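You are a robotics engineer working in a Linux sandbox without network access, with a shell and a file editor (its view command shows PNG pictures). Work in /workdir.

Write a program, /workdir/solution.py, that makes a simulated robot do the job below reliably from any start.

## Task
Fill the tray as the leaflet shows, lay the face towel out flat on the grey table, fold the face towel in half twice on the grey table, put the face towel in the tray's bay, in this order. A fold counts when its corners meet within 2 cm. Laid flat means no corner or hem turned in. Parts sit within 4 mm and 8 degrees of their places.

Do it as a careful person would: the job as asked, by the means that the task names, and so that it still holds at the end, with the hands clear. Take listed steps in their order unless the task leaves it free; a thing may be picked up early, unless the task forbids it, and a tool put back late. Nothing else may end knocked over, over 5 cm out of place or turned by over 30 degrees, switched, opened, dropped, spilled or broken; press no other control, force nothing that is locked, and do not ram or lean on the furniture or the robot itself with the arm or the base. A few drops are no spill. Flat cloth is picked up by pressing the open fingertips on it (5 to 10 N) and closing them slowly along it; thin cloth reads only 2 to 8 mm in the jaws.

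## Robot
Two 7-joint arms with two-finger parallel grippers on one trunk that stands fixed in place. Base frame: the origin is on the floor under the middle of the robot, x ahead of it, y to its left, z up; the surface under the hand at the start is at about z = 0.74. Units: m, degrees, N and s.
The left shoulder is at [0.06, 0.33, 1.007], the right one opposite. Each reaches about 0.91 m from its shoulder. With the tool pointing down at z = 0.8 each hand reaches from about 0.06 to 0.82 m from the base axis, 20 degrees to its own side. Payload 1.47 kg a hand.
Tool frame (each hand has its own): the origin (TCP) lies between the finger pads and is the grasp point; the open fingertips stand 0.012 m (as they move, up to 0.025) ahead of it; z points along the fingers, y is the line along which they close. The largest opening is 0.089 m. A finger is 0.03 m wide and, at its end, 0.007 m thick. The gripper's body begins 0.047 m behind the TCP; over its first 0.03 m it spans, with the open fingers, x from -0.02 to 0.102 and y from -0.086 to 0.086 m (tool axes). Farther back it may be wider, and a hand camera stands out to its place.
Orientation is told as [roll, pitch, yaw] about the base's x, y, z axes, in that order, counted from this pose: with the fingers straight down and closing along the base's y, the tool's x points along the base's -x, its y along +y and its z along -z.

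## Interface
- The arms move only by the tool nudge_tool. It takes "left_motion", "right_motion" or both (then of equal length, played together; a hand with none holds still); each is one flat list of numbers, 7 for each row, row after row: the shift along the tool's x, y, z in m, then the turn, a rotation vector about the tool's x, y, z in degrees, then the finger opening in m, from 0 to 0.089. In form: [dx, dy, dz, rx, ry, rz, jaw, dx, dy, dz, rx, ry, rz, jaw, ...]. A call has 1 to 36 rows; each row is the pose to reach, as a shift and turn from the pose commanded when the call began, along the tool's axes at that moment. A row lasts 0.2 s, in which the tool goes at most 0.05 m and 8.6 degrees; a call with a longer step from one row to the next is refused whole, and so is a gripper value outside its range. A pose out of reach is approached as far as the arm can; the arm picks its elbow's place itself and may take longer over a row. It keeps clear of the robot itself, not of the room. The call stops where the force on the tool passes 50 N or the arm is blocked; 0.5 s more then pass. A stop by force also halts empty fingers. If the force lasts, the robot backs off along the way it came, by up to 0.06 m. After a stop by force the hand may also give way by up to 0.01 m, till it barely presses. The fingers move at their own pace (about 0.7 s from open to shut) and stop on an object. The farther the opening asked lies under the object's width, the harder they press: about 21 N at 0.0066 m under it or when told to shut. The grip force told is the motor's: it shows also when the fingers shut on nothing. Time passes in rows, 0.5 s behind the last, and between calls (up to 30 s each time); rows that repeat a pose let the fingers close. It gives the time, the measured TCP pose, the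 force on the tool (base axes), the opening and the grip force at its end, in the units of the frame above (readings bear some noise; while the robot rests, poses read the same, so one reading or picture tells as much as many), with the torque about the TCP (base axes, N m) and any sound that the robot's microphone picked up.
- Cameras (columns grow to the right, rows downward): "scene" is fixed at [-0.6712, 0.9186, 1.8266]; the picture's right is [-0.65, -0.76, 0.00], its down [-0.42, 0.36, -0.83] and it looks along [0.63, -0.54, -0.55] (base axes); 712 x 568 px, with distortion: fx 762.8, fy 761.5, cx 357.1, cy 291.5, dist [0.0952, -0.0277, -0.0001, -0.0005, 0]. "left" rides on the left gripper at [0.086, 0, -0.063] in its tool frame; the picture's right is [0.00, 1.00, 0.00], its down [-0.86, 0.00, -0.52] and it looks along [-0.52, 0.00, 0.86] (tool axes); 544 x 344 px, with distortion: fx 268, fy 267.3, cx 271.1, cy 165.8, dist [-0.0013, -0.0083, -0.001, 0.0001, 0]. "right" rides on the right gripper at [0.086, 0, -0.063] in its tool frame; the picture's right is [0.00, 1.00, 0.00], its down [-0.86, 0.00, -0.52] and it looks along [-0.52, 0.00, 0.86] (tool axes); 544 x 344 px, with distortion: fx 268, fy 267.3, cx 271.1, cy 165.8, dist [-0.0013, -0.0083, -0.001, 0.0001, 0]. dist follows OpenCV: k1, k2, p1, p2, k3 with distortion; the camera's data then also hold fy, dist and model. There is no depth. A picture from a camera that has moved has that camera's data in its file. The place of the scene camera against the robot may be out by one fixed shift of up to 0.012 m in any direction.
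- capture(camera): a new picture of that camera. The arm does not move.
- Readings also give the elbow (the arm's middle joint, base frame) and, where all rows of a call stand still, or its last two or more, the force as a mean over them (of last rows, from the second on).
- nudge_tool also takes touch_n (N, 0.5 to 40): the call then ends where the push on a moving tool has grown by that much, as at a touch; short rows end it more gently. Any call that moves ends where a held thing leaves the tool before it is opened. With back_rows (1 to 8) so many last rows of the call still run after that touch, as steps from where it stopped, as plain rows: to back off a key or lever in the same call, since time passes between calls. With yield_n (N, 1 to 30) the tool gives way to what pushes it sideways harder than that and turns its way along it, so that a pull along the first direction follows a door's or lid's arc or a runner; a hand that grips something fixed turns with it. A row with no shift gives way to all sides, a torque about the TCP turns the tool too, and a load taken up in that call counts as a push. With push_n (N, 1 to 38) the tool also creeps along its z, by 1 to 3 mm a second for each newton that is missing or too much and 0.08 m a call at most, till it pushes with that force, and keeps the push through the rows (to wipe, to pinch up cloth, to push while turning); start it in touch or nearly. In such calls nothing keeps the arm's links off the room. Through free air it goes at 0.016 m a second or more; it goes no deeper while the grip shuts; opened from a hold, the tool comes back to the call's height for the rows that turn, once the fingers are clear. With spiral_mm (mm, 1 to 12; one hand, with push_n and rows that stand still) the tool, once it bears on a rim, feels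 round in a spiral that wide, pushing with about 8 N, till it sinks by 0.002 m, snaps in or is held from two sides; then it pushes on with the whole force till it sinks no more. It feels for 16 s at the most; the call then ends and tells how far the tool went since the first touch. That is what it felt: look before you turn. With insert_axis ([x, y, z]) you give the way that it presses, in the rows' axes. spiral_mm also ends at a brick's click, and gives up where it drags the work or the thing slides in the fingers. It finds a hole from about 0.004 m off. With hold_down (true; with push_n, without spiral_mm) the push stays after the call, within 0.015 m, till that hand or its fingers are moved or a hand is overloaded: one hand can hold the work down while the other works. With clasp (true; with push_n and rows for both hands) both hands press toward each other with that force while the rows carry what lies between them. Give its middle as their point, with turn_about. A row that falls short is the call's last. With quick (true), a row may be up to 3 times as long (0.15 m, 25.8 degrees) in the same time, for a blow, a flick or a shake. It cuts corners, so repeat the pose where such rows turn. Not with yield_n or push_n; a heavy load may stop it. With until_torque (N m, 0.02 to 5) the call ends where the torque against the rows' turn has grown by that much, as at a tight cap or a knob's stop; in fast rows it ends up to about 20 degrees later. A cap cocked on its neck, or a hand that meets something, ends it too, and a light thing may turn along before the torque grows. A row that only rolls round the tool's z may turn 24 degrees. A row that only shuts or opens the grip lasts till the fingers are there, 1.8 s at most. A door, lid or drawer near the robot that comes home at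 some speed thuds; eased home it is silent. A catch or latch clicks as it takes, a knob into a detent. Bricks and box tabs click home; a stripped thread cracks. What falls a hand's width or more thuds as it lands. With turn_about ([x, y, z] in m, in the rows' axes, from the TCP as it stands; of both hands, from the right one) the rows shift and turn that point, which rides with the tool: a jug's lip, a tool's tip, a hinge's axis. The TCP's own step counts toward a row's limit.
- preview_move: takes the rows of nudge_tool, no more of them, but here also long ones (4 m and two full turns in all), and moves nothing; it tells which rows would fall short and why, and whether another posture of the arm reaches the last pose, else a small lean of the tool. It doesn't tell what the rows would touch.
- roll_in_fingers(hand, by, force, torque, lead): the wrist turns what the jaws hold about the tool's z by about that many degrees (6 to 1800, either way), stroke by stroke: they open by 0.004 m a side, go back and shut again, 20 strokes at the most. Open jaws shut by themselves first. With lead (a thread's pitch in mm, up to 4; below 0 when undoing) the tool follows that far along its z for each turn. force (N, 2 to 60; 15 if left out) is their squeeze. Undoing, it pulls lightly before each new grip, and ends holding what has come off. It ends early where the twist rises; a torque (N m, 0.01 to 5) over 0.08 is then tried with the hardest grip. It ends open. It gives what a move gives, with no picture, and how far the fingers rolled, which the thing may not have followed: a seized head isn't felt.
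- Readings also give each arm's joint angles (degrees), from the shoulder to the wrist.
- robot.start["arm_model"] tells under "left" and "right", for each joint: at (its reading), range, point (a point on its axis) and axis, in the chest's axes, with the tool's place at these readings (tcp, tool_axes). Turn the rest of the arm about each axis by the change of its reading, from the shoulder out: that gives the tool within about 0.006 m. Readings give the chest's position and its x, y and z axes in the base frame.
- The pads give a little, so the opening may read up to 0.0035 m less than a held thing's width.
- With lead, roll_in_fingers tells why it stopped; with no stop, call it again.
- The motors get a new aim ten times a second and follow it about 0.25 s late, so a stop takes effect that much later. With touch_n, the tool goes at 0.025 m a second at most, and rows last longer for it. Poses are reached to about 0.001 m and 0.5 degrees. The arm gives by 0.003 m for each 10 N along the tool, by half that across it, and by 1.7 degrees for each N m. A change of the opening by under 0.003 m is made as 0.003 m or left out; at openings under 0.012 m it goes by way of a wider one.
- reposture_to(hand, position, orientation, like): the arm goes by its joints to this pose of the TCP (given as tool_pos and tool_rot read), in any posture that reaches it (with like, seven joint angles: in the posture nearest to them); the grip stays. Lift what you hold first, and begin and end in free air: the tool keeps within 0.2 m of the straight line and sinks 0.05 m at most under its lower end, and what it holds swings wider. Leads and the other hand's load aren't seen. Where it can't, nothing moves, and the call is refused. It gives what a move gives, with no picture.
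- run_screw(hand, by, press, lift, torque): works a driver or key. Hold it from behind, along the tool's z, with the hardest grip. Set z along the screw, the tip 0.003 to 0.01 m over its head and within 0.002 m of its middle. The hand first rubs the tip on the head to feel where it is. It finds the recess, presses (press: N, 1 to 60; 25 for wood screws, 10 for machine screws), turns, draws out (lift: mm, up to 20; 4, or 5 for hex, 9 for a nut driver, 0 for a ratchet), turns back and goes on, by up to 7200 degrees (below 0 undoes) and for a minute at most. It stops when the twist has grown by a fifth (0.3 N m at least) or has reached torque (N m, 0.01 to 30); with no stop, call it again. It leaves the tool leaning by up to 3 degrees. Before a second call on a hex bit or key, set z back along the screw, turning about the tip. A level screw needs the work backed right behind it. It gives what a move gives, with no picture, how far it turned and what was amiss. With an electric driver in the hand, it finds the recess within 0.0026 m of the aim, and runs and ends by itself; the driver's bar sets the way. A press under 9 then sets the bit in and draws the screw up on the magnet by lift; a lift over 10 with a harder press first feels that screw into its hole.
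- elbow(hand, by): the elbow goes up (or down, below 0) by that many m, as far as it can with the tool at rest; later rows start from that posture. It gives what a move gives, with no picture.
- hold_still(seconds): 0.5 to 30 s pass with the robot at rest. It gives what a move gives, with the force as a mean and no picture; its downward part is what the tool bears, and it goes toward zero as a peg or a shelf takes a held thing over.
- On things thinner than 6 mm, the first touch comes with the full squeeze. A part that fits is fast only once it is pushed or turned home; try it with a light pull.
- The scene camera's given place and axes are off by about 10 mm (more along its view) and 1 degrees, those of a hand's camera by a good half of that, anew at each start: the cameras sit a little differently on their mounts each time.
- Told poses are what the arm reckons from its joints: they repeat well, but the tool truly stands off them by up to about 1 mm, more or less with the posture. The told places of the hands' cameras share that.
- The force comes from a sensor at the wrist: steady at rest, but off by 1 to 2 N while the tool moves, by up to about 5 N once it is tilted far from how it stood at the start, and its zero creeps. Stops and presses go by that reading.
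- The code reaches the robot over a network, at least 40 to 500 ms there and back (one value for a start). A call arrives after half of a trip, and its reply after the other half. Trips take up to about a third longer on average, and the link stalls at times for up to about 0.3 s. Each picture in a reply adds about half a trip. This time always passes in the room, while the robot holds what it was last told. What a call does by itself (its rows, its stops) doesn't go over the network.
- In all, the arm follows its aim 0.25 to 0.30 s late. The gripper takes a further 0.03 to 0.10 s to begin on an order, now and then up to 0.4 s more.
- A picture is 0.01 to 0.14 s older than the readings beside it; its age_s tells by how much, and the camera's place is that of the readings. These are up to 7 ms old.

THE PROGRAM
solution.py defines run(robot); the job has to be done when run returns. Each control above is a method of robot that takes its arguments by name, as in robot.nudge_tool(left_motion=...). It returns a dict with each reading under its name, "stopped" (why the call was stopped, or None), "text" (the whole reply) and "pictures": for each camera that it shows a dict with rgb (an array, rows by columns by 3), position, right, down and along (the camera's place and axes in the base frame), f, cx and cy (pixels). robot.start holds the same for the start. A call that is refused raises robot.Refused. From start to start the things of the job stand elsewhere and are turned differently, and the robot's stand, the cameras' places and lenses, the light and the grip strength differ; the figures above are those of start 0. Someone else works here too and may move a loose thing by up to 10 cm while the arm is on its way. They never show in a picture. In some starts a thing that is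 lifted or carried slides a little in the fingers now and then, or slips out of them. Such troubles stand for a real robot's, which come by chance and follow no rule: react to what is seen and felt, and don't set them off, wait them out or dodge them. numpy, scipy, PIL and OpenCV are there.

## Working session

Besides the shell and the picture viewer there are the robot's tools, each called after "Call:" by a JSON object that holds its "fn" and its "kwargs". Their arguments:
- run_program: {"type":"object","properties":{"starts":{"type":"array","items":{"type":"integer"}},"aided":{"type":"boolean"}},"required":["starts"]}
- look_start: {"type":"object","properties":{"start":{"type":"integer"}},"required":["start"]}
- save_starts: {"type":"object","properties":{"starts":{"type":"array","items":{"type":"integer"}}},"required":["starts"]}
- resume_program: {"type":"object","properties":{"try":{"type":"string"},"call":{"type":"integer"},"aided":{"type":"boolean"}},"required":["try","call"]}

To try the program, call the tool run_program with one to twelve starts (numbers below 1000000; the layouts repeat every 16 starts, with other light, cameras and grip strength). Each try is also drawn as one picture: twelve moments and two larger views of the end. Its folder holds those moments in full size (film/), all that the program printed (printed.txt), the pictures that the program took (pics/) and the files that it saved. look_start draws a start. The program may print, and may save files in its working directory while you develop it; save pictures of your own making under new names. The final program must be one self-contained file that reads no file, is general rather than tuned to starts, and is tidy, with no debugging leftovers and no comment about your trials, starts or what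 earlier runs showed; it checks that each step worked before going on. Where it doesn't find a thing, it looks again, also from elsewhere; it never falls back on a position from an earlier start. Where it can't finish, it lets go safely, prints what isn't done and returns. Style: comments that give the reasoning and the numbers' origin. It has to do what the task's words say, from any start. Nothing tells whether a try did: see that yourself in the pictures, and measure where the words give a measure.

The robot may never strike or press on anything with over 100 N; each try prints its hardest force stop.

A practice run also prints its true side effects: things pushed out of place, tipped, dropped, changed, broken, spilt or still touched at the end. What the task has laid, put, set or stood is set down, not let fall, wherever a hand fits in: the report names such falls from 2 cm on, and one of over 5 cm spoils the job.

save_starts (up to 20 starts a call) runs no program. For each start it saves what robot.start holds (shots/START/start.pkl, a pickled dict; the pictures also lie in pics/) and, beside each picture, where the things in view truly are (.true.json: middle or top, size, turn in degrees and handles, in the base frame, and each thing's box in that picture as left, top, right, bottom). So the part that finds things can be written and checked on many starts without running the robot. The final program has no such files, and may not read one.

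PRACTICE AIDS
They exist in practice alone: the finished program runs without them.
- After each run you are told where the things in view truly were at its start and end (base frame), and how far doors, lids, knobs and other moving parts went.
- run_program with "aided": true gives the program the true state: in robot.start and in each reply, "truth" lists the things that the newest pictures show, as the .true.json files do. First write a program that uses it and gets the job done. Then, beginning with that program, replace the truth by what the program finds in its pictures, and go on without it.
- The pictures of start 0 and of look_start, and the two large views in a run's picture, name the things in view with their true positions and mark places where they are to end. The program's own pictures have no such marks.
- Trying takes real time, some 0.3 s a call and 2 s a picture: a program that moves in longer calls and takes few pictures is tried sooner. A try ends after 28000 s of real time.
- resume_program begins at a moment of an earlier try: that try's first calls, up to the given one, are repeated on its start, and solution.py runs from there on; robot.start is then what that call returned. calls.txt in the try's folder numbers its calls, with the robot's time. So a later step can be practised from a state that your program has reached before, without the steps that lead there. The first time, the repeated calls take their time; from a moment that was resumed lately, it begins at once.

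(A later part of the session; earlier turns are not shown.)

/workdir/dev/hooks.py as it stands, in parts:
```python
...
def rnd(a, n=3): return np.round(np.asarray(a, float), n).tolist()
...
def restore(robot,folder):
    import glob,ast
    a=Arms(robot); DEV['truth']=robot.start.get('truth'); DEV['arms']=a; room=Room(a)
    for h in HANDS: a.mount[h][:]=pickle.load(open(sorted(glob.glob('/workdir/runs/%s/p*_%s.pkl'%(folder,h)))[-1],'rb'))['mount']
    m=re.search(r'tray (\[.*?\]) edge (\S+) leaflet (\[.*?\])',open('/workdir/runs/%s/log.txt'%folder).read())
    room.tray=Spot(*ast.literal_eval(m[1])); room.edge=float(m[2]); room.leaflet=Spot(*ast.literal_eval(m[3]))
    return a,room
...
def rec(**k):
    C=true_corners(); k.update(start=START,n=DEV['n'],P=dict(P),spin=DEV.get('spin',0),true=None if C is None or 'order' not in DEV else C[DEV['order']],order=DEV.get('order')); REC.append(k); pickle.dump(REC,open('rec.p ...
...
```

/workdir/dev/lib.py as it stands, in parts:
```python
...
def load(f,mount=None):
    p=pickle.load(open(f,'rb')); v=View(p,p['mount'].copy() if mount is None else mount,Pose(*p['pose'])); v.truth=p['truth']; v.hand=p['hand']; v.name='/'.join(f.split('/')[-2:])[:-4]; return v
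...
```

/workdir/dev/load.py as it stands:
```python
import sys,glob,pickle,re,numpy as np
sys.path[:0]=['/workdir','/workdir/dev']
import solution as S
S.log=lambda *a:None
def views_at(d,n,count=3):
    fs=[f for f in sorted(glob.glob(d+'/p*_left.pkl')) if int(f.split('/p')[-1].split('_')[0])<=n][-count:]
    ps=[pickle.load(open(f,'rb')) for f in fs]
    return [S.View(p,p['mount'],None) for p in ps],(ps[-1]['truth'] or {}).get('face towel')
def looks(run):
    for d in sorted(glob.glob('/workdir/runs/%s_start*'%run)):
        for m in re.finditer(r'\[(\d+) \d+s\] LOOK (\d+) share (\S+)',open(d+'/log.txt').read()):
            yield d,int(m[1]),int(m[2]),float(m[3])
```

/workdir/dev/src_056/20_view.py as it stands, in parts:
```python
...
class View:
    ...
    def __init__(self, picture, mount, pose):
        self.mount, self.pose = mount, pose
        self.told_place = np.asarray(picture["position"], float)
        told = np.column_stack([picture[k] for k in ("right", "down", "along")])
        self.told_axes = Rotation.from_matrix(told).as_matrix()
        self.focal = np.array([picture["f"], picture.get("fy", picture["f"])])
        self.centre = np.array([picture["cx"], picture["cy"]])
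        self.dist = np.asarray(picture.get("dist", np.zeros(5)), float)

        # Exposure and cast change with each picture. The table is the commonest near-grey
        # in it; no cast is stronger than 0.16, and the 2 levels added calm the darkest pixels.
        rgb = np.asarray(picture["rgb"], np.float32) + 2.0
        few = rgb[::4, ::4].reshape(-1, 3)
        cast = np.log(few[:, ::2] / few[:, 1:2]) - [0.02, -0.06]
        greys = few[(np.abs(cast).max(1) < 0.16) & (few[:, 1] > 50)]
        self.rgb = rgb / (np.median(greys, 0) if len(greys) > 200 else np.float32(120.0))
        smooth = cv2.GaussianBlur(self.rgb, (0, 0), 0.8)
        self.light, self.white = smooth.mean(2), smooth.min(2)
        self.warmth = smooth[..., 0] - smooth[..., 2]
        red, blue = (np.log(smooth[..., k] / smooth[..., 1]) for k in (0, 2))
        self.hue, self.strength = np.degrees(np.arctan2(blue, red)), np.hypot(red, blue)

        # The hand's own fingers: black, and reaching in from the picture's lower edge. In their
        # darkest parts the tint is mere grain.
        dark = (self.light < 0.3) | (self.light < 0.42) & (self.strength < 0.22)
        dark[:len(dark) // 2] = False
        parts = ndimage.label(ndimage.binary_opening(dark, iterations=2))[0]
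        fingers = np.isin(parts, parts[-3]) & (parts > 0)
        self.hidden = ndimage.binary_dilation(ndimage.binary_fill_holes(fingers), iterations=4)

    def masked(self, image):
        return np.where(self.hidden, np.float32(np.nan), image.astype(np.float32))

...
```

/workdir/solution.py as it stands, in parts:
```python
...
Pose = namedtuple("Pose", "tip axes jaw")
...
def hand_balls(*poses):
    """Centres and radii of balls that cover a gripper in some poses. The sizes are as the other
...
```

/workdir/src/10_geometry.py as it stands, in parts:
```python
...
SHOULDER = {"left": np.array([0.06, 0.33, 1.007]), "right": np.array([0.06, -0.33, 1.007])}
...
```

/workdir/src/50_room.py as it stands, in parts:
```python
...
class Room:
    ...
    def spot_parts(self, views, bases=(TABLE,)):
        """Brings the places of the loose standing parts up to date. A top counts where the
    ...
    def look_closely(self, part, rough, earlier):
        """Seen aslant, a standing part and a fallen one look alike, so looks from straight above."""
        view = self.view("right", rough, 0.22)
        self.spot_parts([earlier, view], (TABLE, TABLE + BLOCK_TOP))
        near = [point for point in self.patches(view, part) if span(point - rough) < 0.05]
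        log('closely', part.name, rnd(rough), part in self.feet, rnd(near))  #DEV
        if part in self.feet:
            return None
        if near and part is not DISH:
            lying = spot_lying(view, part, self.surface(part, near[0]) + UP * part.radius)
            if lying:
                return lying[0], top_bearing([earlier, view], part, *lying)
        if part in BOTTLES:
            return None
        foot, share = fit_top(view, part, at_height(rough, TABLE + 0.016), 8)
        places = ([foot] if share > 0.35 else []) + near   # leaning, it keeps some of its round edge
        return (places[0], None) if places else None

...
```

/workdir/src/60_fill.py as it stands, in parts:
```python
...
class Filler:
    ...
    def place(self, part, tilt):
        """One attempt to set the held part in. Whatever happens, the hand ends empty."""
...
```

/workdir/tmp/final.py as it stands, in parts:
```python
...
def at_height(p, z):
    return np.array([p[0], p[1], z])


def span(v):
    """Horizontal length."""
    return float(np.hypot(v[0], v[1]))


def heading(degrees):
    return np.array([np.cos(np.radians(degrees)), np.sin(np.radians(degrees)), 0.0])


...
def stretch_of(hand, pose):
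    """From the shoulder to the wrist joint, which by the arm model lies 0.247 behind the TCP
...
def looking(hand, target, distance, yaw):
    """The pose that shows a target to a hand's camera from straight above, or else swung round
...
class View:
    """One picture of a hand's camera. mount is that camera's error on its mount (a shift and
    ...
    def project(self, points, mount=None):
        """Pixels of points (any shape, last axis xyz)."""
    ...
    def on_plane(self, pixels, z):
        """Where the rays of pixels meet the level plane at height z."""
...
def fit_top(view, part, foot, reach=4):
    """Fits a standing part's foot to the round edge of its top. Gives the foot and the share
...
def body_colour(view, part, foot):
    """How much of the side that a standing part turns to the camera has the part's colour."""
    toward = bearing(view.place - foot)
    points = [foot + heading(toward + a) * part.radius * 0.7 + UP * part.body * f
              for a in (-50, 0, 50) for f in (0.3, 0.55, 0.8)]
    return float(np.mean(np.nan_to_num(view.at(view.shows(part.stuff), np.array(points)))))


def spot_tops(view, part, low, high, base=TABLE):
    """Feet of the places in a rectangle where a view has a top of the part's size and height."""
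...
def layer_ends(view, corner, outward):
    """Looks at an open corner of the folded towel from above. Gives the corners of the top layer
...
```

```bash
cd /workdir; cp -r src dev/src_058; for d in runs/058_start*; do echo "== $d: $(grep -c LOOK $d/log.txt) looks; $(grep -hE 'CYCLE|REJECT|FAIL|UNFINISHED|STOW|STOP|LOST|PUT BACK|GIVE UP|rescue|NO ROOM|LOW ELBOW|heard|pluck' $d/log.txt | sed -E 's/^\[[0-9]+ ([0-9]+)s\] +/\1:/; s/L2.*max/max/' | cut -c1-70 | tr '\n' '|')"; done
```

```text
== runs/058_start1456: 9 looks; 158:rescue 0.0028 ([0.211, -0.282, 0.747], [-0.33, -0.11, -0.94], 0.02|446:CYCLE|560:STOW max 10|
== runs/058_start1473: 7 looks; 325:CYCLE|446:STOW max 14|
== runs/058_start1490: 13 looks; 104:PUT BACK soap True True|153:PUT BACK soap True True|395:CYCLE|465:REJECT second 0.023|471:pluck 0.012 [0.631, 0.242, 0.76]|594:CYCLE|704:STOW max 10|
== runs/058_start1507: 14 looks; 96:STOP stopped in row 9 (right hand): the held thing left the tool; t|96:LOST soap {'name': 'round guest soap', 'centre': [0.627, -0.26, 0.7|367:CYCLE|440:REJECT second 0.025|455:pluck 0.012 [0.629, 0.339, 0.76]|554:STOP stopped in row 10 (right hand): the held thing left the tool;|554:GIVE UP [0.0041, 0.0]|636:CYCLE|753:STOW max 15|
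== runs/058_start1524: 15 looks; 481:CYCLE|574:REJECT second 0.023|583:pluck 0.012 [0.604, 0.358, 0.76]|715:CYCLE|847:STOW max 14|
== runs/058_start1541: 7 looks; 331:CYCLE|449:STOW max 11|
== runs/058_start1558: 11 looks; 547:CYCLE|666:STOW max 10|
== runs/058_start1575: 7 looks; 162:STOP stopped in row 4 (right hand): it sank and bears again, or is|175:STOP stopped in row 5 (right hand): the held thing left the tool; |175:LOST bath foam {'name': 'bath foam bottle', 'centre': [0.526, -0.2|181:rescue 0.008 ([0.524, -0.227, 0.76], [-0.0, -0.82, -0.57], 0.03, [|220:STOP stopped in row 6 (right hand): the held thing left the tool; |220:LOST bath foam {'name': 'bath foam bottle', 'centre': [0.537, -0.4|439:CYCLE|544:STOW max 15|
== runs/058_start1592: 7 looks; 126:STOP stopped in row 4 (right hand): it sank and bears again, or is|329:CYCLE|435:STOW max 7|
== runs/058_start1609: 6 looks; 151:STOP stopped in row 9 (right hand): the held thing left the tool; |151:LOST bath foam {'name': 'bath foam bottle', 'centre': [0.611, -0.3|158:rescue 0.0055 ([0.615, -0.401, 0.754], [0.13, -0.81, -0.57], 0.03,|306:CYCLE|406:STOW max 10|
== runs/058_start1626: 15 looks; 349:CYCLE|420:REJECT second 0.029|434:pluck 0.012 [0.579, 0.41, 0.76]|681:CYCLE|800:STOW max 13|
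== runs/058_start1644: 6 looks; 156:STOP stopped in row 4 (right hand): it sank and bears again, or is|265:CYCLE|377:STOW max 8|
```

View /workdir/runs/058_start1541/film.png

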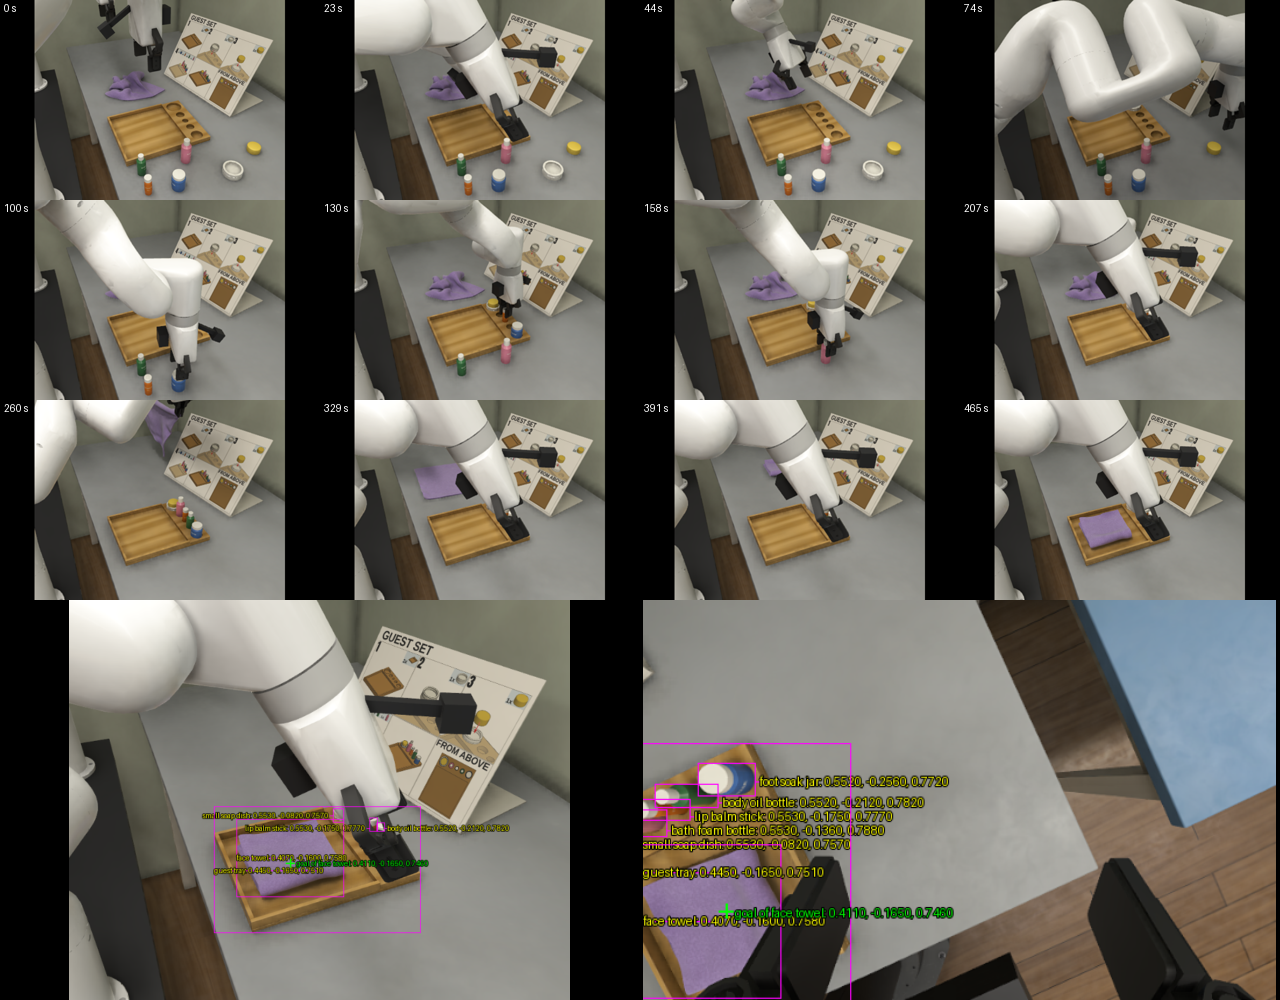

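```bash
cd /workdir; sed -n '/plan body oil/,/placed body/p' runs/058_start1456/log.txt | cut -c1-200 | head -24; echo; sed -n '/plan soap [0-9-]/,/placed soap \[/p' runs/058_start1490/log.txt | cut -c1-160; echo; for s in 1490 1507 1524 1626; do grep -E "FOLD1|FOLD2|CORNER|REJECT|end2" runs/058_start$s/log.txt | head -7 | cut -c1-140; echo; done
```

```text
[94 183s] plan body oil 0.0136 0
[96 185s] seen body oil [0.62, -0.439, 0.74] share 1.00 true-est [-1.3, -0.6, -0.1] tilt 0 yaw 169
[101 194s] track 80 [-1.19, 0.07, 0.02]
[101 194s] in hand body oil [0.505, -0.162, 0.825] share 0.00 true-est [-0.2, -1.7, -0.6] tilt 0 yaw -89
[103 199s] touch [-0.1, 0.8, 0.1]
[106 201s] track 71 [0.06, 0.16, 0.04]
[106 201s] placed body oil [0.503, -0.163, 0.746] share 0.97 true-est [-0.4, -0.4, -0.1] tilt 0 vs seat [0.1, -0.3, 0.0]

[33 70s] plan soap 0.0138 0
[35 73s] seen soap [0.381, -0.381, 0.74] share 1.00 true-est [-0.2, 1.9, 0.2] tilt 0 yaw 111
[40 82s] track 111 [-0.25, 0.22, 0.04]
[40 82s] in hand soap [0.603, -0.134, 0.809] share 0.00 true-est [-2.3, 0.2, -5.2] tilt 0 yaw -160
[42 86s] touch [0.3, 0.6, 6.8]
[43 87s] touch [-0.2, 0.4, 6.8]
[44 104s] spiral [0.8, 1.6, 6.5]
[44 104s] PUT BACK soap True True
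[52 120s] plan soap 0.015 0
[54 123s] seen soap [0.701, -0.537, 0.74] share 1.00 true-est [-0.6, 1.4, 0.2] tilt 0 yaw 162
[59 132s] track 111 [0.78, -0.27, 0.01]
[59 132s] in hand soap [0.601, -0.138, 0.808] share 0.00 true-est [-1.6, -0.5, -5.9] tilt 0 yaw -160
[61 135s] touch [-0.6, -0.1, 7.0]
[62 136s] touch [-0.5, 0.1, 7.0]
[63 153s] spiral [-0.2, 0.4, 6.8]
[63 153s] PUT BACK soap True True
[71 169s] plan soap 0.015 0
[73 171s] seen soap [0.691, -0.541, 0.74] share 1.00 true-est [-0.9, 2.0, 0.2] tilt 0 yaw 162
[78 180s] track 115 [0.95, 0.08, 0.07]
[78 180s] in hand soap [0.6, -0.137, 0.809] share 0.00 true-est [-2.7, -0.8, -0.7] tilt 0 yaw -160
[80 184s] touch [-0.6, -0.3, 1.5]
[83 187s] track 121 [-0.04, -0.19, -0.07]
[83 187s] placed soap [0.598, -0.14, 0.76] share 1.00 true-est [-0.9, 0.8, 0.8] tilt 0 vs seat [-2.0, -1.4, 0.0]

[207 431s] FOLD1 R [1, 10, 13] L [1, 5, 6]
[209 433s]   CORNER F1 1 miss 8 true 10 top err [2.0, -1.0] stack err [-0.0, 1.0]
[211 436s]   CORNER F1 2 miss 3 true 5 top err [-1.0, -0.0] stack err [1.0, 2.0]
[216 451s]   end2 L2 [2, 4, 6] L3 [-7, 3, 26] L4 [-13, -16, 32] max 25
[224 462s] FOLD2 L2 [2, 4, 5] L3 [-4, 7, 11] L4 [-9, -9, 24] max 17
[226 465s]   CORNER F2 2 miss 23 true 17 top err [-4.0, -0.0] stack err [-1.0, 2.0]
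[226 465s] REJECT second 0.023

[183 404s] FOLD1 R [1, 7, 12] L [3, 4, 7]
[185 407s]   CORNER F1 1 miss 5 true 7 top err [2.0, -1.0] stack err [0.0, 0.0]
[187 410s]   CORNER F1 2 miss 3 true 5 top err [-1.0, -3.0] stack err [1.0, -0.0]
[192 426s]   end2 L2 [3, 3, 6] L3 [-4, 5, 17] L4 [-10, -26, 22] max 31
[200 437s] FOLD2 L2 [4, 3, 5] L3 [0, 5, 11] L4 [-6, -16, 17] max 21
[203 440s]   CORNER F2 2 miss 25 true 22 top err [-5.0, 1.0] stack err [-1.0, -0.0]
[203 440s] REJECT second 0.025

[206 523s] FOLD1 R [-1, 7, 10] L [-3, 4, 6]
[208 526s]   CORNER F1 1 miss 5 true 7 top err [2.0, -2.0] stack err [-1.0, -0.0]
[210 530s]   CORNER F1 2 miss 7 true 5 top err [-1.0, -2.0] stack err [1.0, 0.0]
[215 547s]   end2 L2 [-3, 4, 5] L3 [-8, -8, 31] L4 [-16, -39, 35] max 44
[223 561s] FOLD2 L2 [-3, 3, 5] L3 [-2, 3, 11] L4 [-2, -5, 23] max 8
[228 574s]   CORNER F2 2 miss 23 true 8 top err [-20.0, 10.0] stack err [-22.0, 2.0]
[228 574s] REJECT second 0.023

[177 387s] FOLD1 R [-11, 8, 13] L [-8, 4, 4]
[179 389s]   CORNER F1 1 miss 15 true 14 top err [-0.0, -1.0] stack err [0.0, 1.0]
[181 392s]   CORNER F1 2 miss 9 true 9 top err [-1.0, -3.0] stack err [-0.0, -1.0]
[186 407s]   end2 L2 [-8, 4, 4] L3 [-20, 6, 24] L4 [-9, -25, 28] max 32
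[194 418s] FOLD2 L2 [-7, 4, 5] L3 [-15, 11, 16] L4 [-5, 0, 18] max 18
[196 420s]   CORNER F2 2 miss 29 true 19 top err [-23.0, 9.0] stack err [-28.0, -3.0]
[196 420s] REJECT second 0.029
```

```bash
cd /workdir; grep -n -E "^\[(22[3-8]) " runs/058_start1524/log.txt | cut -c1-150; grep -n -B8 "rescue" runs/058_start1456/log.txt | cut -c1-190;  python3 - <<'E'
import cv2,pickle,numpy as np
a=[]
for s,n in ((1524,228),(1626,196)):
    p=pickle.load(open('/workdir/runs/058_start%d/p%03d_left.pkl'%(s,n),'rb')); im=np.ascontiguousarray(p['rgb'][...,::-1])
    c=cv2.resize(cv2.imread('/workdir/runs/058_start%d/corner03.png'%s),(344,344)); a.append(np.hstack([im,c]))
cv2.imwrite('/workdir/tmp/a.png',np.vstack(a))
E
```

```text
94:[223 561s] LOOK 8 share 0.27 ('open', 0.27, 'sides', [0.007, 0.006, 0.014, 0.024])
95:[223 561s] FOLD2 L2 [-3, 3, 5] L3 [-2, 3, 11] L4 [-2, -5, 23] max 8
96:[223 561s]   VERDICT sides [157.0, 154.0, 153.0, 151.0] stray 6
97:[224 564s] UNWIND left [-169.3, -15.4, 175.2, 135.6, 71.8, -4.7, -62.1]
98:[226 571s]   unwound left [-5.4, -19.2, 0.7, 122.4, 0.2, 77.0, 0.0]
99:[228 574s]   CORNER F2 2 miss 23 true 8 top err [-20.0, 10.0] stack err [-22.0, 2.0]
100:[228 574s] REJECT second 0.023
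31-[66 131s] seen lip balm [0.356, -0.342, 0.74] share 1.00 true-est [-1.3, -0.2, -0.1] tilt 0 yaw 178
32-[71 140s] track 107 [0.04, 0.19, 0.03]
33-[71 140s] in hand lip balm [0.505, -0.126, 0.795] share 0.00 true-est [-1.6, -1.2, -0.1] tilt 0 yaw -155
34-[73 144s] touch [-0.2, -0.2, 0.4]
35-[76 147s] track 110 [0.27, -0.16, 0.02]
36-[76 147s] placed lip balm [0.503, -0.127, 0.746] share 1.00 true-est [-0.7, -0.4, -0.1] tilt 0 vs seat [-1.4, -0.7, 0.0]
37-[82 158s] closely body oil [0.236, -0.276, 0.762] False [[0.213, -0.282, 0.762]]
38-[82 158s] lying body oil 0.77 [0.211, -0.282, 0.753] 18
39:[82 158s] rescue 0.0028 ([0.211, -0.282, 0.747], [-0.33, -0.11, -0.94], 0.026, [0.597, -0.436, 0.747], [-0.34, 0.07, -0.94]) [([0.233, -0.275, 0.776], 0)]
```

View /workdir/tmp/a.png

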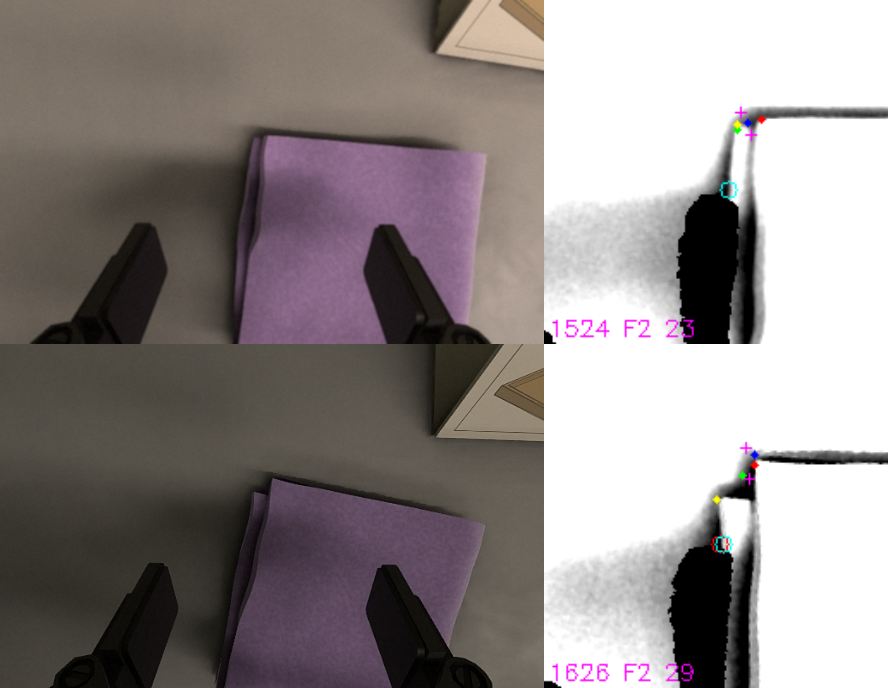

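```bash
cd /workdir; cat > tmp/v9.py <<'E'
import sys; sys.path[:0]=['/workdir/dev']
from load import *
import cv2
part=S.PARTS[4]; foot=np.array([.233,-.275,.74]); ims=[]
for f in sorted(glob.glob('runs/058_start1456/p0[0-8]*_right.pkl')):
    p=pickle.load(open(f,'rb')); v=S.View(p,p['mount'],None); c=v.project(foot+S.UP*part.height)
    if not (0<c[0]<544 and 0<c[1]<344): continue
    mid=v.on_plane(v.centre,.74)[:2]; w=1.1*(v.place[2]-.74)
    print(f[-14:],S.rnd(c,0),'cam',S.rnd(v.place),'share',S.fit_top(v,part,foot)[1],'colour',S.body_colour(v,part,foot),'tops',[S.rnd(t) for t in S.spot_tops(v,part,mid-w,mid+w)],'hidden',v.hidden[int(c[1]),int(c[0])])
    im=np.ascontiguousarray(p['rgb'][...,::-1]); cv2.circle(im,tuple(c.astype(int)),22,(0,255,255),1); ims.append(im)
ims=ims[-4:]; ims+=[ims[0]*0]*(4-len(ims))
cv2.imwrite('tmp/a.png',np.vstack([np.hstack(ims[:2]),np.hstack(ims[2:])]))
E
python3 tmp/v9.py
```

```text
p006_right.pkl [242.0, 312.0] cam [0.441, -0.3, 1.19] share 0.0 colour 0.6666666865348816 tops [] hidden True
p027_right.pkl [158.0, 239.0] cam [0.373, -0.382, 0.925] share 0.0 colour 0.9660117030143738 tops [] hidden False
p066_right.pkl [203.0, 306.0] cam [0.446, -0.341, 0.943] share 0.0 colour 0.0 tops [] hidden True
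p080_right.pkl [143.0, 167.0] cam [0.357, -0.365, 1.102] share 0.6875 colour 1.0 tops [] hidden False
p082_right.pkl [276.0, 246.0] cam [0.372, -0.23, 0.909] share 0.28125 colour 0.8854759931564331 tops [] hidden False
```

View /workdir/tmp/a.png

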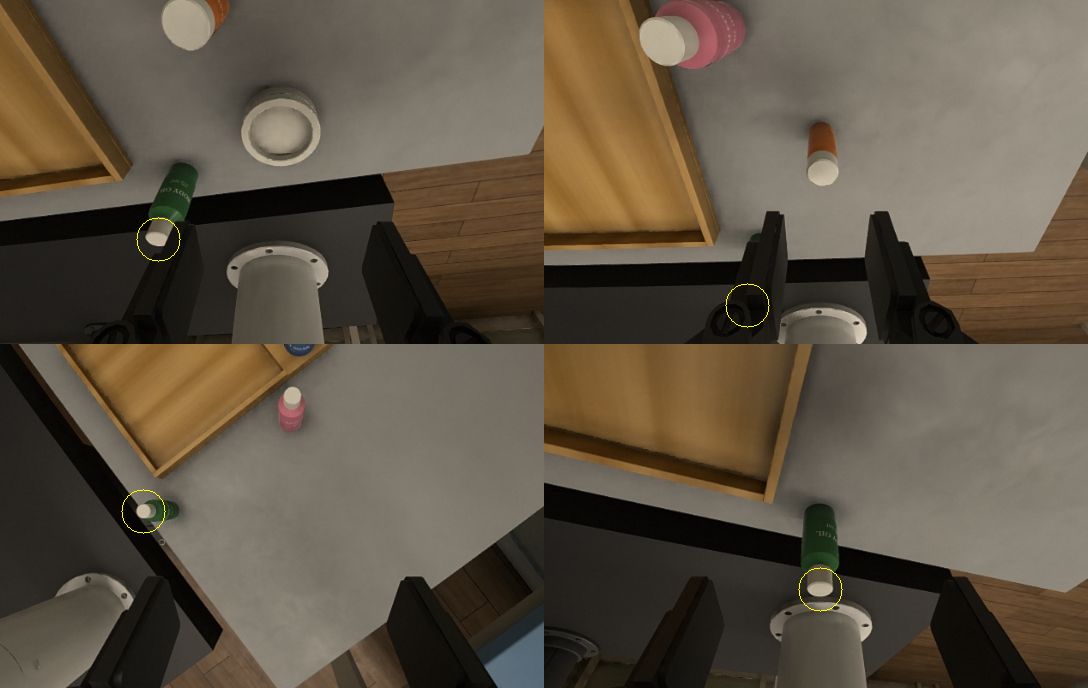

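```bash
cd /workdir; python3 - <<'E'
def sub(f,a,b):
    s=open(f).read(); assert s.count(a)==1,(f,a,s.count(a)); open(f,'w').write(s.replace(a,b))
def between(f,a,b,new):
    s=open(f).read(); i=s.index(a); j=s.index(b,i); open(f,'w').write(s[:i]+new+s[j:])
V='src/20_view.py'
between(V,"        # The hand's own fingers: black","    def masked",'''        self.hidden = self.fingers(pose)

    def fingers(self, pose):
        """The pixels that the hand's own fingers cover: black ones, within 6 mm of where the
        fingers are. In their darkest parts the tint is mere grain."""
        near = np.zeros(self.light.shape, np.uint8)
        for centre, radius in zip(*hand_balls(pose)):
            depth = (centre - self.told_place) @ self.told_axes[:, 2]
            if radius < 0.015 and depth > 0.03:
                pixel = np.round(self.project(centre)).astype(int)
                cv2.circle(near, tuple(pixel), int(self.focal[0] * (radius + 0.006) / depth), 1, -1)
        dark = (self.light < 0.3) | (self.light < 0.42) & (self.strength < 0.22)
        parts = ndimage.label(ndimage.binary_opening(dark & (near > 0), iterations=2))[0]
        fingers = np.isin(parts, parts[-3]) & (parts > 0)   # they reach in from the lower edge
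        return ndimage.binary_dilation(ndimage.binary_fill_holes(fingers), iterations=4)

''')
sub(V,"self.mount, self.pose = mount, pose","self.mount = mount")
sub(V,"np.hypot(red, blue)\n\n        self.hidden","np.hypot(red, blue)\n        self.hidden")
sub('dev/load.py',"S.View(p,p['mount'],None)","S.View(p,p['mount'],S.Pose(*p['pose']))")
E
grep -n "view.pose\|\.pose\b[^(]" src/*.py dev/hooks.py; cp solution.py tmp/old_solution.py; sh dev/build.sh full; cat > tmp/v10.py <<'E'
import sys; sys.path[:0]=['/workdir/dev','/workdir/tmp']
from load import *
import cv2, old_solution as O
fs=sorted(glob.glob('runs/05[368]_start*/p*_*.pkl')); rng=np.random.default_rng(1); res=[]
for f in [fs[i] for i in rng.permutation(len(fs))[:500]]:
    p=pickle.load(open(f,'rb')); v=S.View(p,p['mount'],S.Pose(*p['pose'])); o=O.View(p,p['mount'],None)
    res.append(((o.hidden&~v.hidden).sum(),(v.hidden&~o.hidden).sum(),v.hidden.sum(),f))
res.sort(); print(np.percentile([r[0] for r in res],[0,25,50,75,90,100]),np.percentile([r[1] for r in res],[50,100]),np.percentile([r[2] for r in res],[0,5,50,100]))
ims=[]
for r in [res[k] for k in (20,200,300,400,450)]+[min(res,key=lambda r:r[2])]:
    p=pickle.load(open(r[3],'rb')); v=S.View(p,p['mount'],S.Pose(*p['pose'])); im=np.ascontiguousarray(np.clip(v.rgb[...,::-1]*140,0,255).astype(np.uint8))
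    cv2.drawContours(im,cv2.findContours(np.uint8(v.hidden),cv2.RETR_LIST,cv2.CHAIN_APPROX_NONE)[0],-1,(0,255,0),1); ims.append(im[130:])
cv2.imwrite('tmp/a.png',np.vstack([np.hstack(ims[k:k+2]) for k in (0,2,4)]))
E
python3 tmp/v10.py
```

```text
[    0.       0.    1049.5   4925.25  8862.2  21442.  ] [0. 0.] [12590.   14504.35 17990.   27008.  ]
```

View /workdir/tmp/a.png

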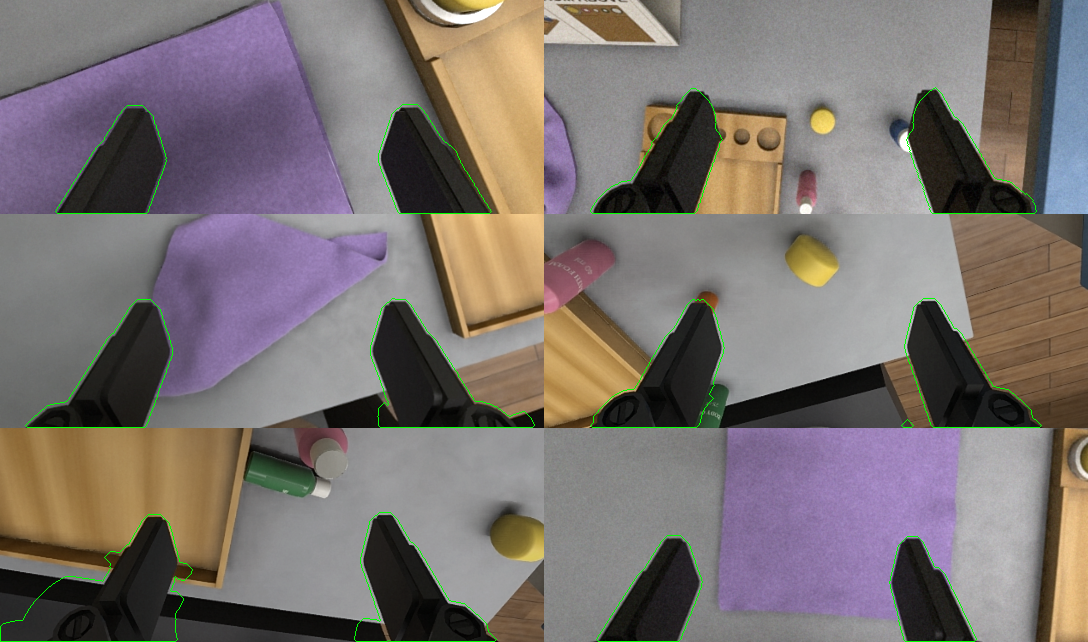

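```bash
cd /workdir; sed -i 's/within 6 mm of where the/within 9 mm of where the/; s/(radius + 0.006) \/ depth/(radius + 0.009) \/ depth/' src/20_view.py; python3 - <<'E'
def sub(f,a,b):
    s=open(f).read(); assert s.count(a)==1,(f,a,s.count(a)); open(f,'w').write(s.replace(a,b))
sub('src/50_room.py','''        view = self.view("right", rough, 0.22)
        self.spot_parts([earlier''','''        twist = 0 if span(rough - SHOULDER["right"]) > 0.45 else 125   # this puts the wrist farther out
        view = self.view("right", rough, 0.22, twist)
        self.spot_parts([earlier''')
E
sh dev/build.sh full; cat > tmp/v11.py <<'E'
import sys; sys.path[:0]=['/workdir/dev','/workdir/tmp']
from load import *
import cv2, old_solution as O
for r in (.16,.2,.3,.4,.45,.5):
    t=S.at_height(S.SHOULDER['right'],S.TABLE)+S.heading(15)*r
    print(r,[(tw,round(np.degrees(np.arccos(-(p.axes@[-.52,0,.855])[2]))),round(S.stretch_of('right',p),2)) for tw in (0,70,100,125,-125) for p in [S.looking('right',t,.22,195+tw)]])
out=[]
for d in sorted(glob.glob('runs/05[38]_start*')):
    for h in S.HANDS:
        l=[]
        for f in sorted(glob.glob(d+'/p*_%s.pkl'%h))[:5]:
            p=pickle.load(open(f,'rb')); v=S.View(p,p['mount']*0,S.Pose(*p['pose'])); o=O.View(p,p['mount'],None); l.append(int((o.hidden&~v.hidden).sum()))
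        out.append(min(l))
print(out)
for s,n in ((1524,228),(1626,196)):
    r=[x for x in pickle.load(open('runs/058_start%d/rec.pkl'%s,'rb')) if x['n']==n][0]
    p=pickle.load(open('runs/058_start%d/p%03d_left.pkl'%(s,n),'rb')); v=S.View(p,p['mount'],S.Pose(*p['pose']))
    met=r['met'][:2]+S.layer_ends(v,r['corner'],r['out']); print(s,S.span(np.ptp(met@r['out'].T,axis=0)))
part=S.PARTS[4]; foot=np.array([.233,-.275,.74])
for n in (80,82):
    p=pickle.load(open('runs/058_start1456/p%03d_right.pkl'%n,'rb')); v=S.View(p,p['mount'],S.Pose(*p['pose'])); mid=v.on_plane(v.centre,.74)[:2]; w=1.1*(v.place[2]-.74)
    print(S.fit_top(v,part,foot)[1],[S.rnd(t) for t in S.spot_tops(v,part,mid-w,mid+w)])
E
python3 tmp/v11.py
```

```text
0.16 [(0, 40, np.float64(0.2)), (70, 32, np.float64(0.27)), (100, 16, np.float64(0.27)), (125, 6, np.float64(0.27)), (-125, 6, np.float64(0.27))]/workdir/tmp/v11.py:6: RuntimeWarning: invalid value encountered in arccos
  print(r,[(tw,round(np.degrees(np.arccos(-(p.axes@[-.52,0,.855])[2]))),round(S.stretch_of('right',p),2)) for tw in (0,70,100,125,-125) for p in [S.looking('right',t,.22,195+tw)]])
Traceback (most recent call last):
  File "/workdir/tmp/v11.py", line 6, in <module>
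    print(r,[(tw,round(np.degrees(np.arccos(-(p.axes@[-.52,0,.855])[2]))),round(S.stretch_of('right',p),2)) for tw in (0,70,100,125,-125) for p in [S.looking('right',t,.22,195+tw)]])
                 ~~~~~^^^^^^^^^^^^^^^^^^^^^^^^^^^^^^^^^^^^^^^^^^^^^^^^^^^
ValueError: cannot convert float NaN to integer
```

```bash
cd /workdir && ls && ls src dev tmp | head -100 && wc -l src/*.py && cat tmp/v11.py
```

```text
dev
joints.txt
log.txt
pics
rec.pkl
runs
shots
solution.py
src
start0
tmp
dev:
base.py
build.sh
col.py
crop.py
e1.py
e10.py
e11.py
e12.py
e2.py
e3.py
e4.py
e5.py
e6.py
e7.py
e8.py
e9.py
f1.py
final.py
fit_dims.py
fk.py
full.py
g1.py
g2.py
g3.py
g4.py
g5.py
h1.py
h2.py
h3.py
h4.py
h5.py
head.txt
hooks.py
layouts.py
lib.py
load.py
looks.py
mock.py
mont.py
mountain_fold.txt
odd.py
old_fold.txt
ov.py
rolling.txt
src_029
src_039
src_051
src_052
src_053
src_056
src_058
st1.py
stagepics.py
sum1.sh
t.py
view.py

src:
10_geometry.py
20_view.py
30_robot.py
40_things.py
45_cloth.py
50_room.py
60_fill.py
70_towel.py
80_fold.py
90_run.py

tmp:
a.png
corner01.png
corner02.png
corner03.png
corners.pkl
counter
dry.py
edge.py
final.py
hand.png
joints.txt
leaf.png
list
log.txt
look01.png
look02.png
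m.png
m2.png
mounts010.pkl
old_solution.py
rec.pkl
sc0.png
sc1.png
sc2.png
sc3.png
t1.py
t10.py
t11.py
t2.py
   190 src/10_geometry.py
   134 src/20_view.py
   131 src/30_robot.py
   243 src/40_things.py
   144 src/45_cloth.py
   287 src/50_room.py
   252 src/60_fill.py
   298 src/70_towel.py
   174 src/80_fold.py
    28 src/90_run.py
  1881 total
import sys; sys.path[:0]=['/workdir/dev','/workdir/tmp']
from load import *
import cv2, old_solution as O
for r in (.16,.2,.3,.4,.45,.5):
    t=S.at_height(S.SHOULDER['right'],S.TABLE)+S.heading(15)*r
    print(r,[(tw,round(np.degrees(np.arccos(-(p.axes@[-.52,0,.855])[2]))),round(S.stretch_of('right',p),2)) for tw in (0,70,100,125,-125) for p in [S.looking('right',t,.22,195+tw)]])
out=[]
for d in sorted(glob.glob('runs/05[38]_start*')):
    for h in S.HANDS:
        l=[]
        for f in sorted(glob.glob(d+'/p*_%s.pkl'%h))[:5]:
            p=pickle.load(open(f,'rb')); v=S.View(p,p['mount']*0,S.Pose(*p['pose'])); o=O.View(p,p['mount'],None); l.append(int((o.hidden&~v.hidden).sum()))
        out.append(min(l))
print(out)
for s,n in ((1524,228),(1626,196)):
    r=[x for x in pickle.load(open('runs/058_start%d/rec.pkl'%s,'rb')) if x['n']==n][0]
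    p=pickle.load(open('runs/058_start%d/p%03d_left.pkl'%(s,n),'rb')); v=S.View(p,p['mount'],S.Pose(*p['pose']))
    met=r['met'][:2]+S.layer_ends(v,r['corner'],r['out']); print(s,S.span(np.ptp(met@r['out'].T,axis=0)))
part=S.PARTS[4]; foot=np.array([.233,-.275,.74])
for n in (80,82):
    p=pickle.load(open('runs/058_start1456/p%03d_right.pkl'%n,'rb')); v=S.View(p,p['mount'],S.Pose(*p['pose'])); mid=v.on_plane(v.centre,.74)[:2]; w=1.1*(v.place[2]-.74)
    print(S.fit_top(v,part,foot)[1],[S.rnd(t) for t in S.spot_tops(v,part,mid-w,mid+w)])
```

```bash
cd /workdir && sed -i 's/np.arccos(-(p.axes@\[-.52,0,.855\])\[2\])/np.arccos(np.clip(-(p.axes@[-.52,0,.855])[2],-1,1))/' tmp/v11.py && time python3 tmp/v11.py
```

```text
0.16 [(0, 40, np.float64(0.2)), (70, 32, np.float64(0.27)), (100, 16, np.float64(0.27)), (125, 6, np.float64(0.27)), (-125, 6, np.float64(0.27))]
0.2 [(0, 40, np.float64(0.24)), (70, 26, np.float64(0.28)), (100, 10, np.float64(0.28)), (125, 0, np.float64(0.28)), (-125, 0, np.float64(0.28))]
0.3 [(0, 32, np.float64(0.28)), (70, 10, np.float64(0.28)), (100, 0, np.float64(0.31)), (125, 0, np.float64(0.36)), (-125, 0, np.float64(0.36))]
0.4 [(0, 18, np.float64(0.28)), (70, 0, np.float64(0.31)), (100, 0, np.float64(0.4)), (125, 0, np.float64(0.46)), (-125, 0, np.float64(0.46))]
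0.45 [(0, 10, np.float64(0.28)), (70, 0, np.float64(0.35)), (100, 0, np.float64(0.44)), (125, 0, np.float64(0.5)), (-125, 0, np.float64(0.5))]
0.5 [(0, 0, np.float64(0.28)), (70, 0, np.float64(0.4)), (100, 0, np.float64(0.49)), (125, 0, np.float64(0.55)), (-125, 0, np.float64(0.55))]
[0, 0, 394, 19, 0, 0, 0, 770, 0, 0, 67, 0, 0, 0, 0, 0, 0, 292, 0, 0, 233, 0, 831, 0, 0, 96, 0, 0, 0, 0, 0, 0, 0, 0, 0, 0, 0, 136, 0, 0, 0, 113, 0, 0, 0, 0, 0, 0]
1524 0.011689030550186158
1626 0.014247715108738073
1.0 [[0.233, -0.275, 0.74], [0.126, -0.293, 0.74]]
1.0 [[0.234, -0.274, 0.74]]
real	0m10.575s
user	0m10.600s
sys	0m0.136s
```

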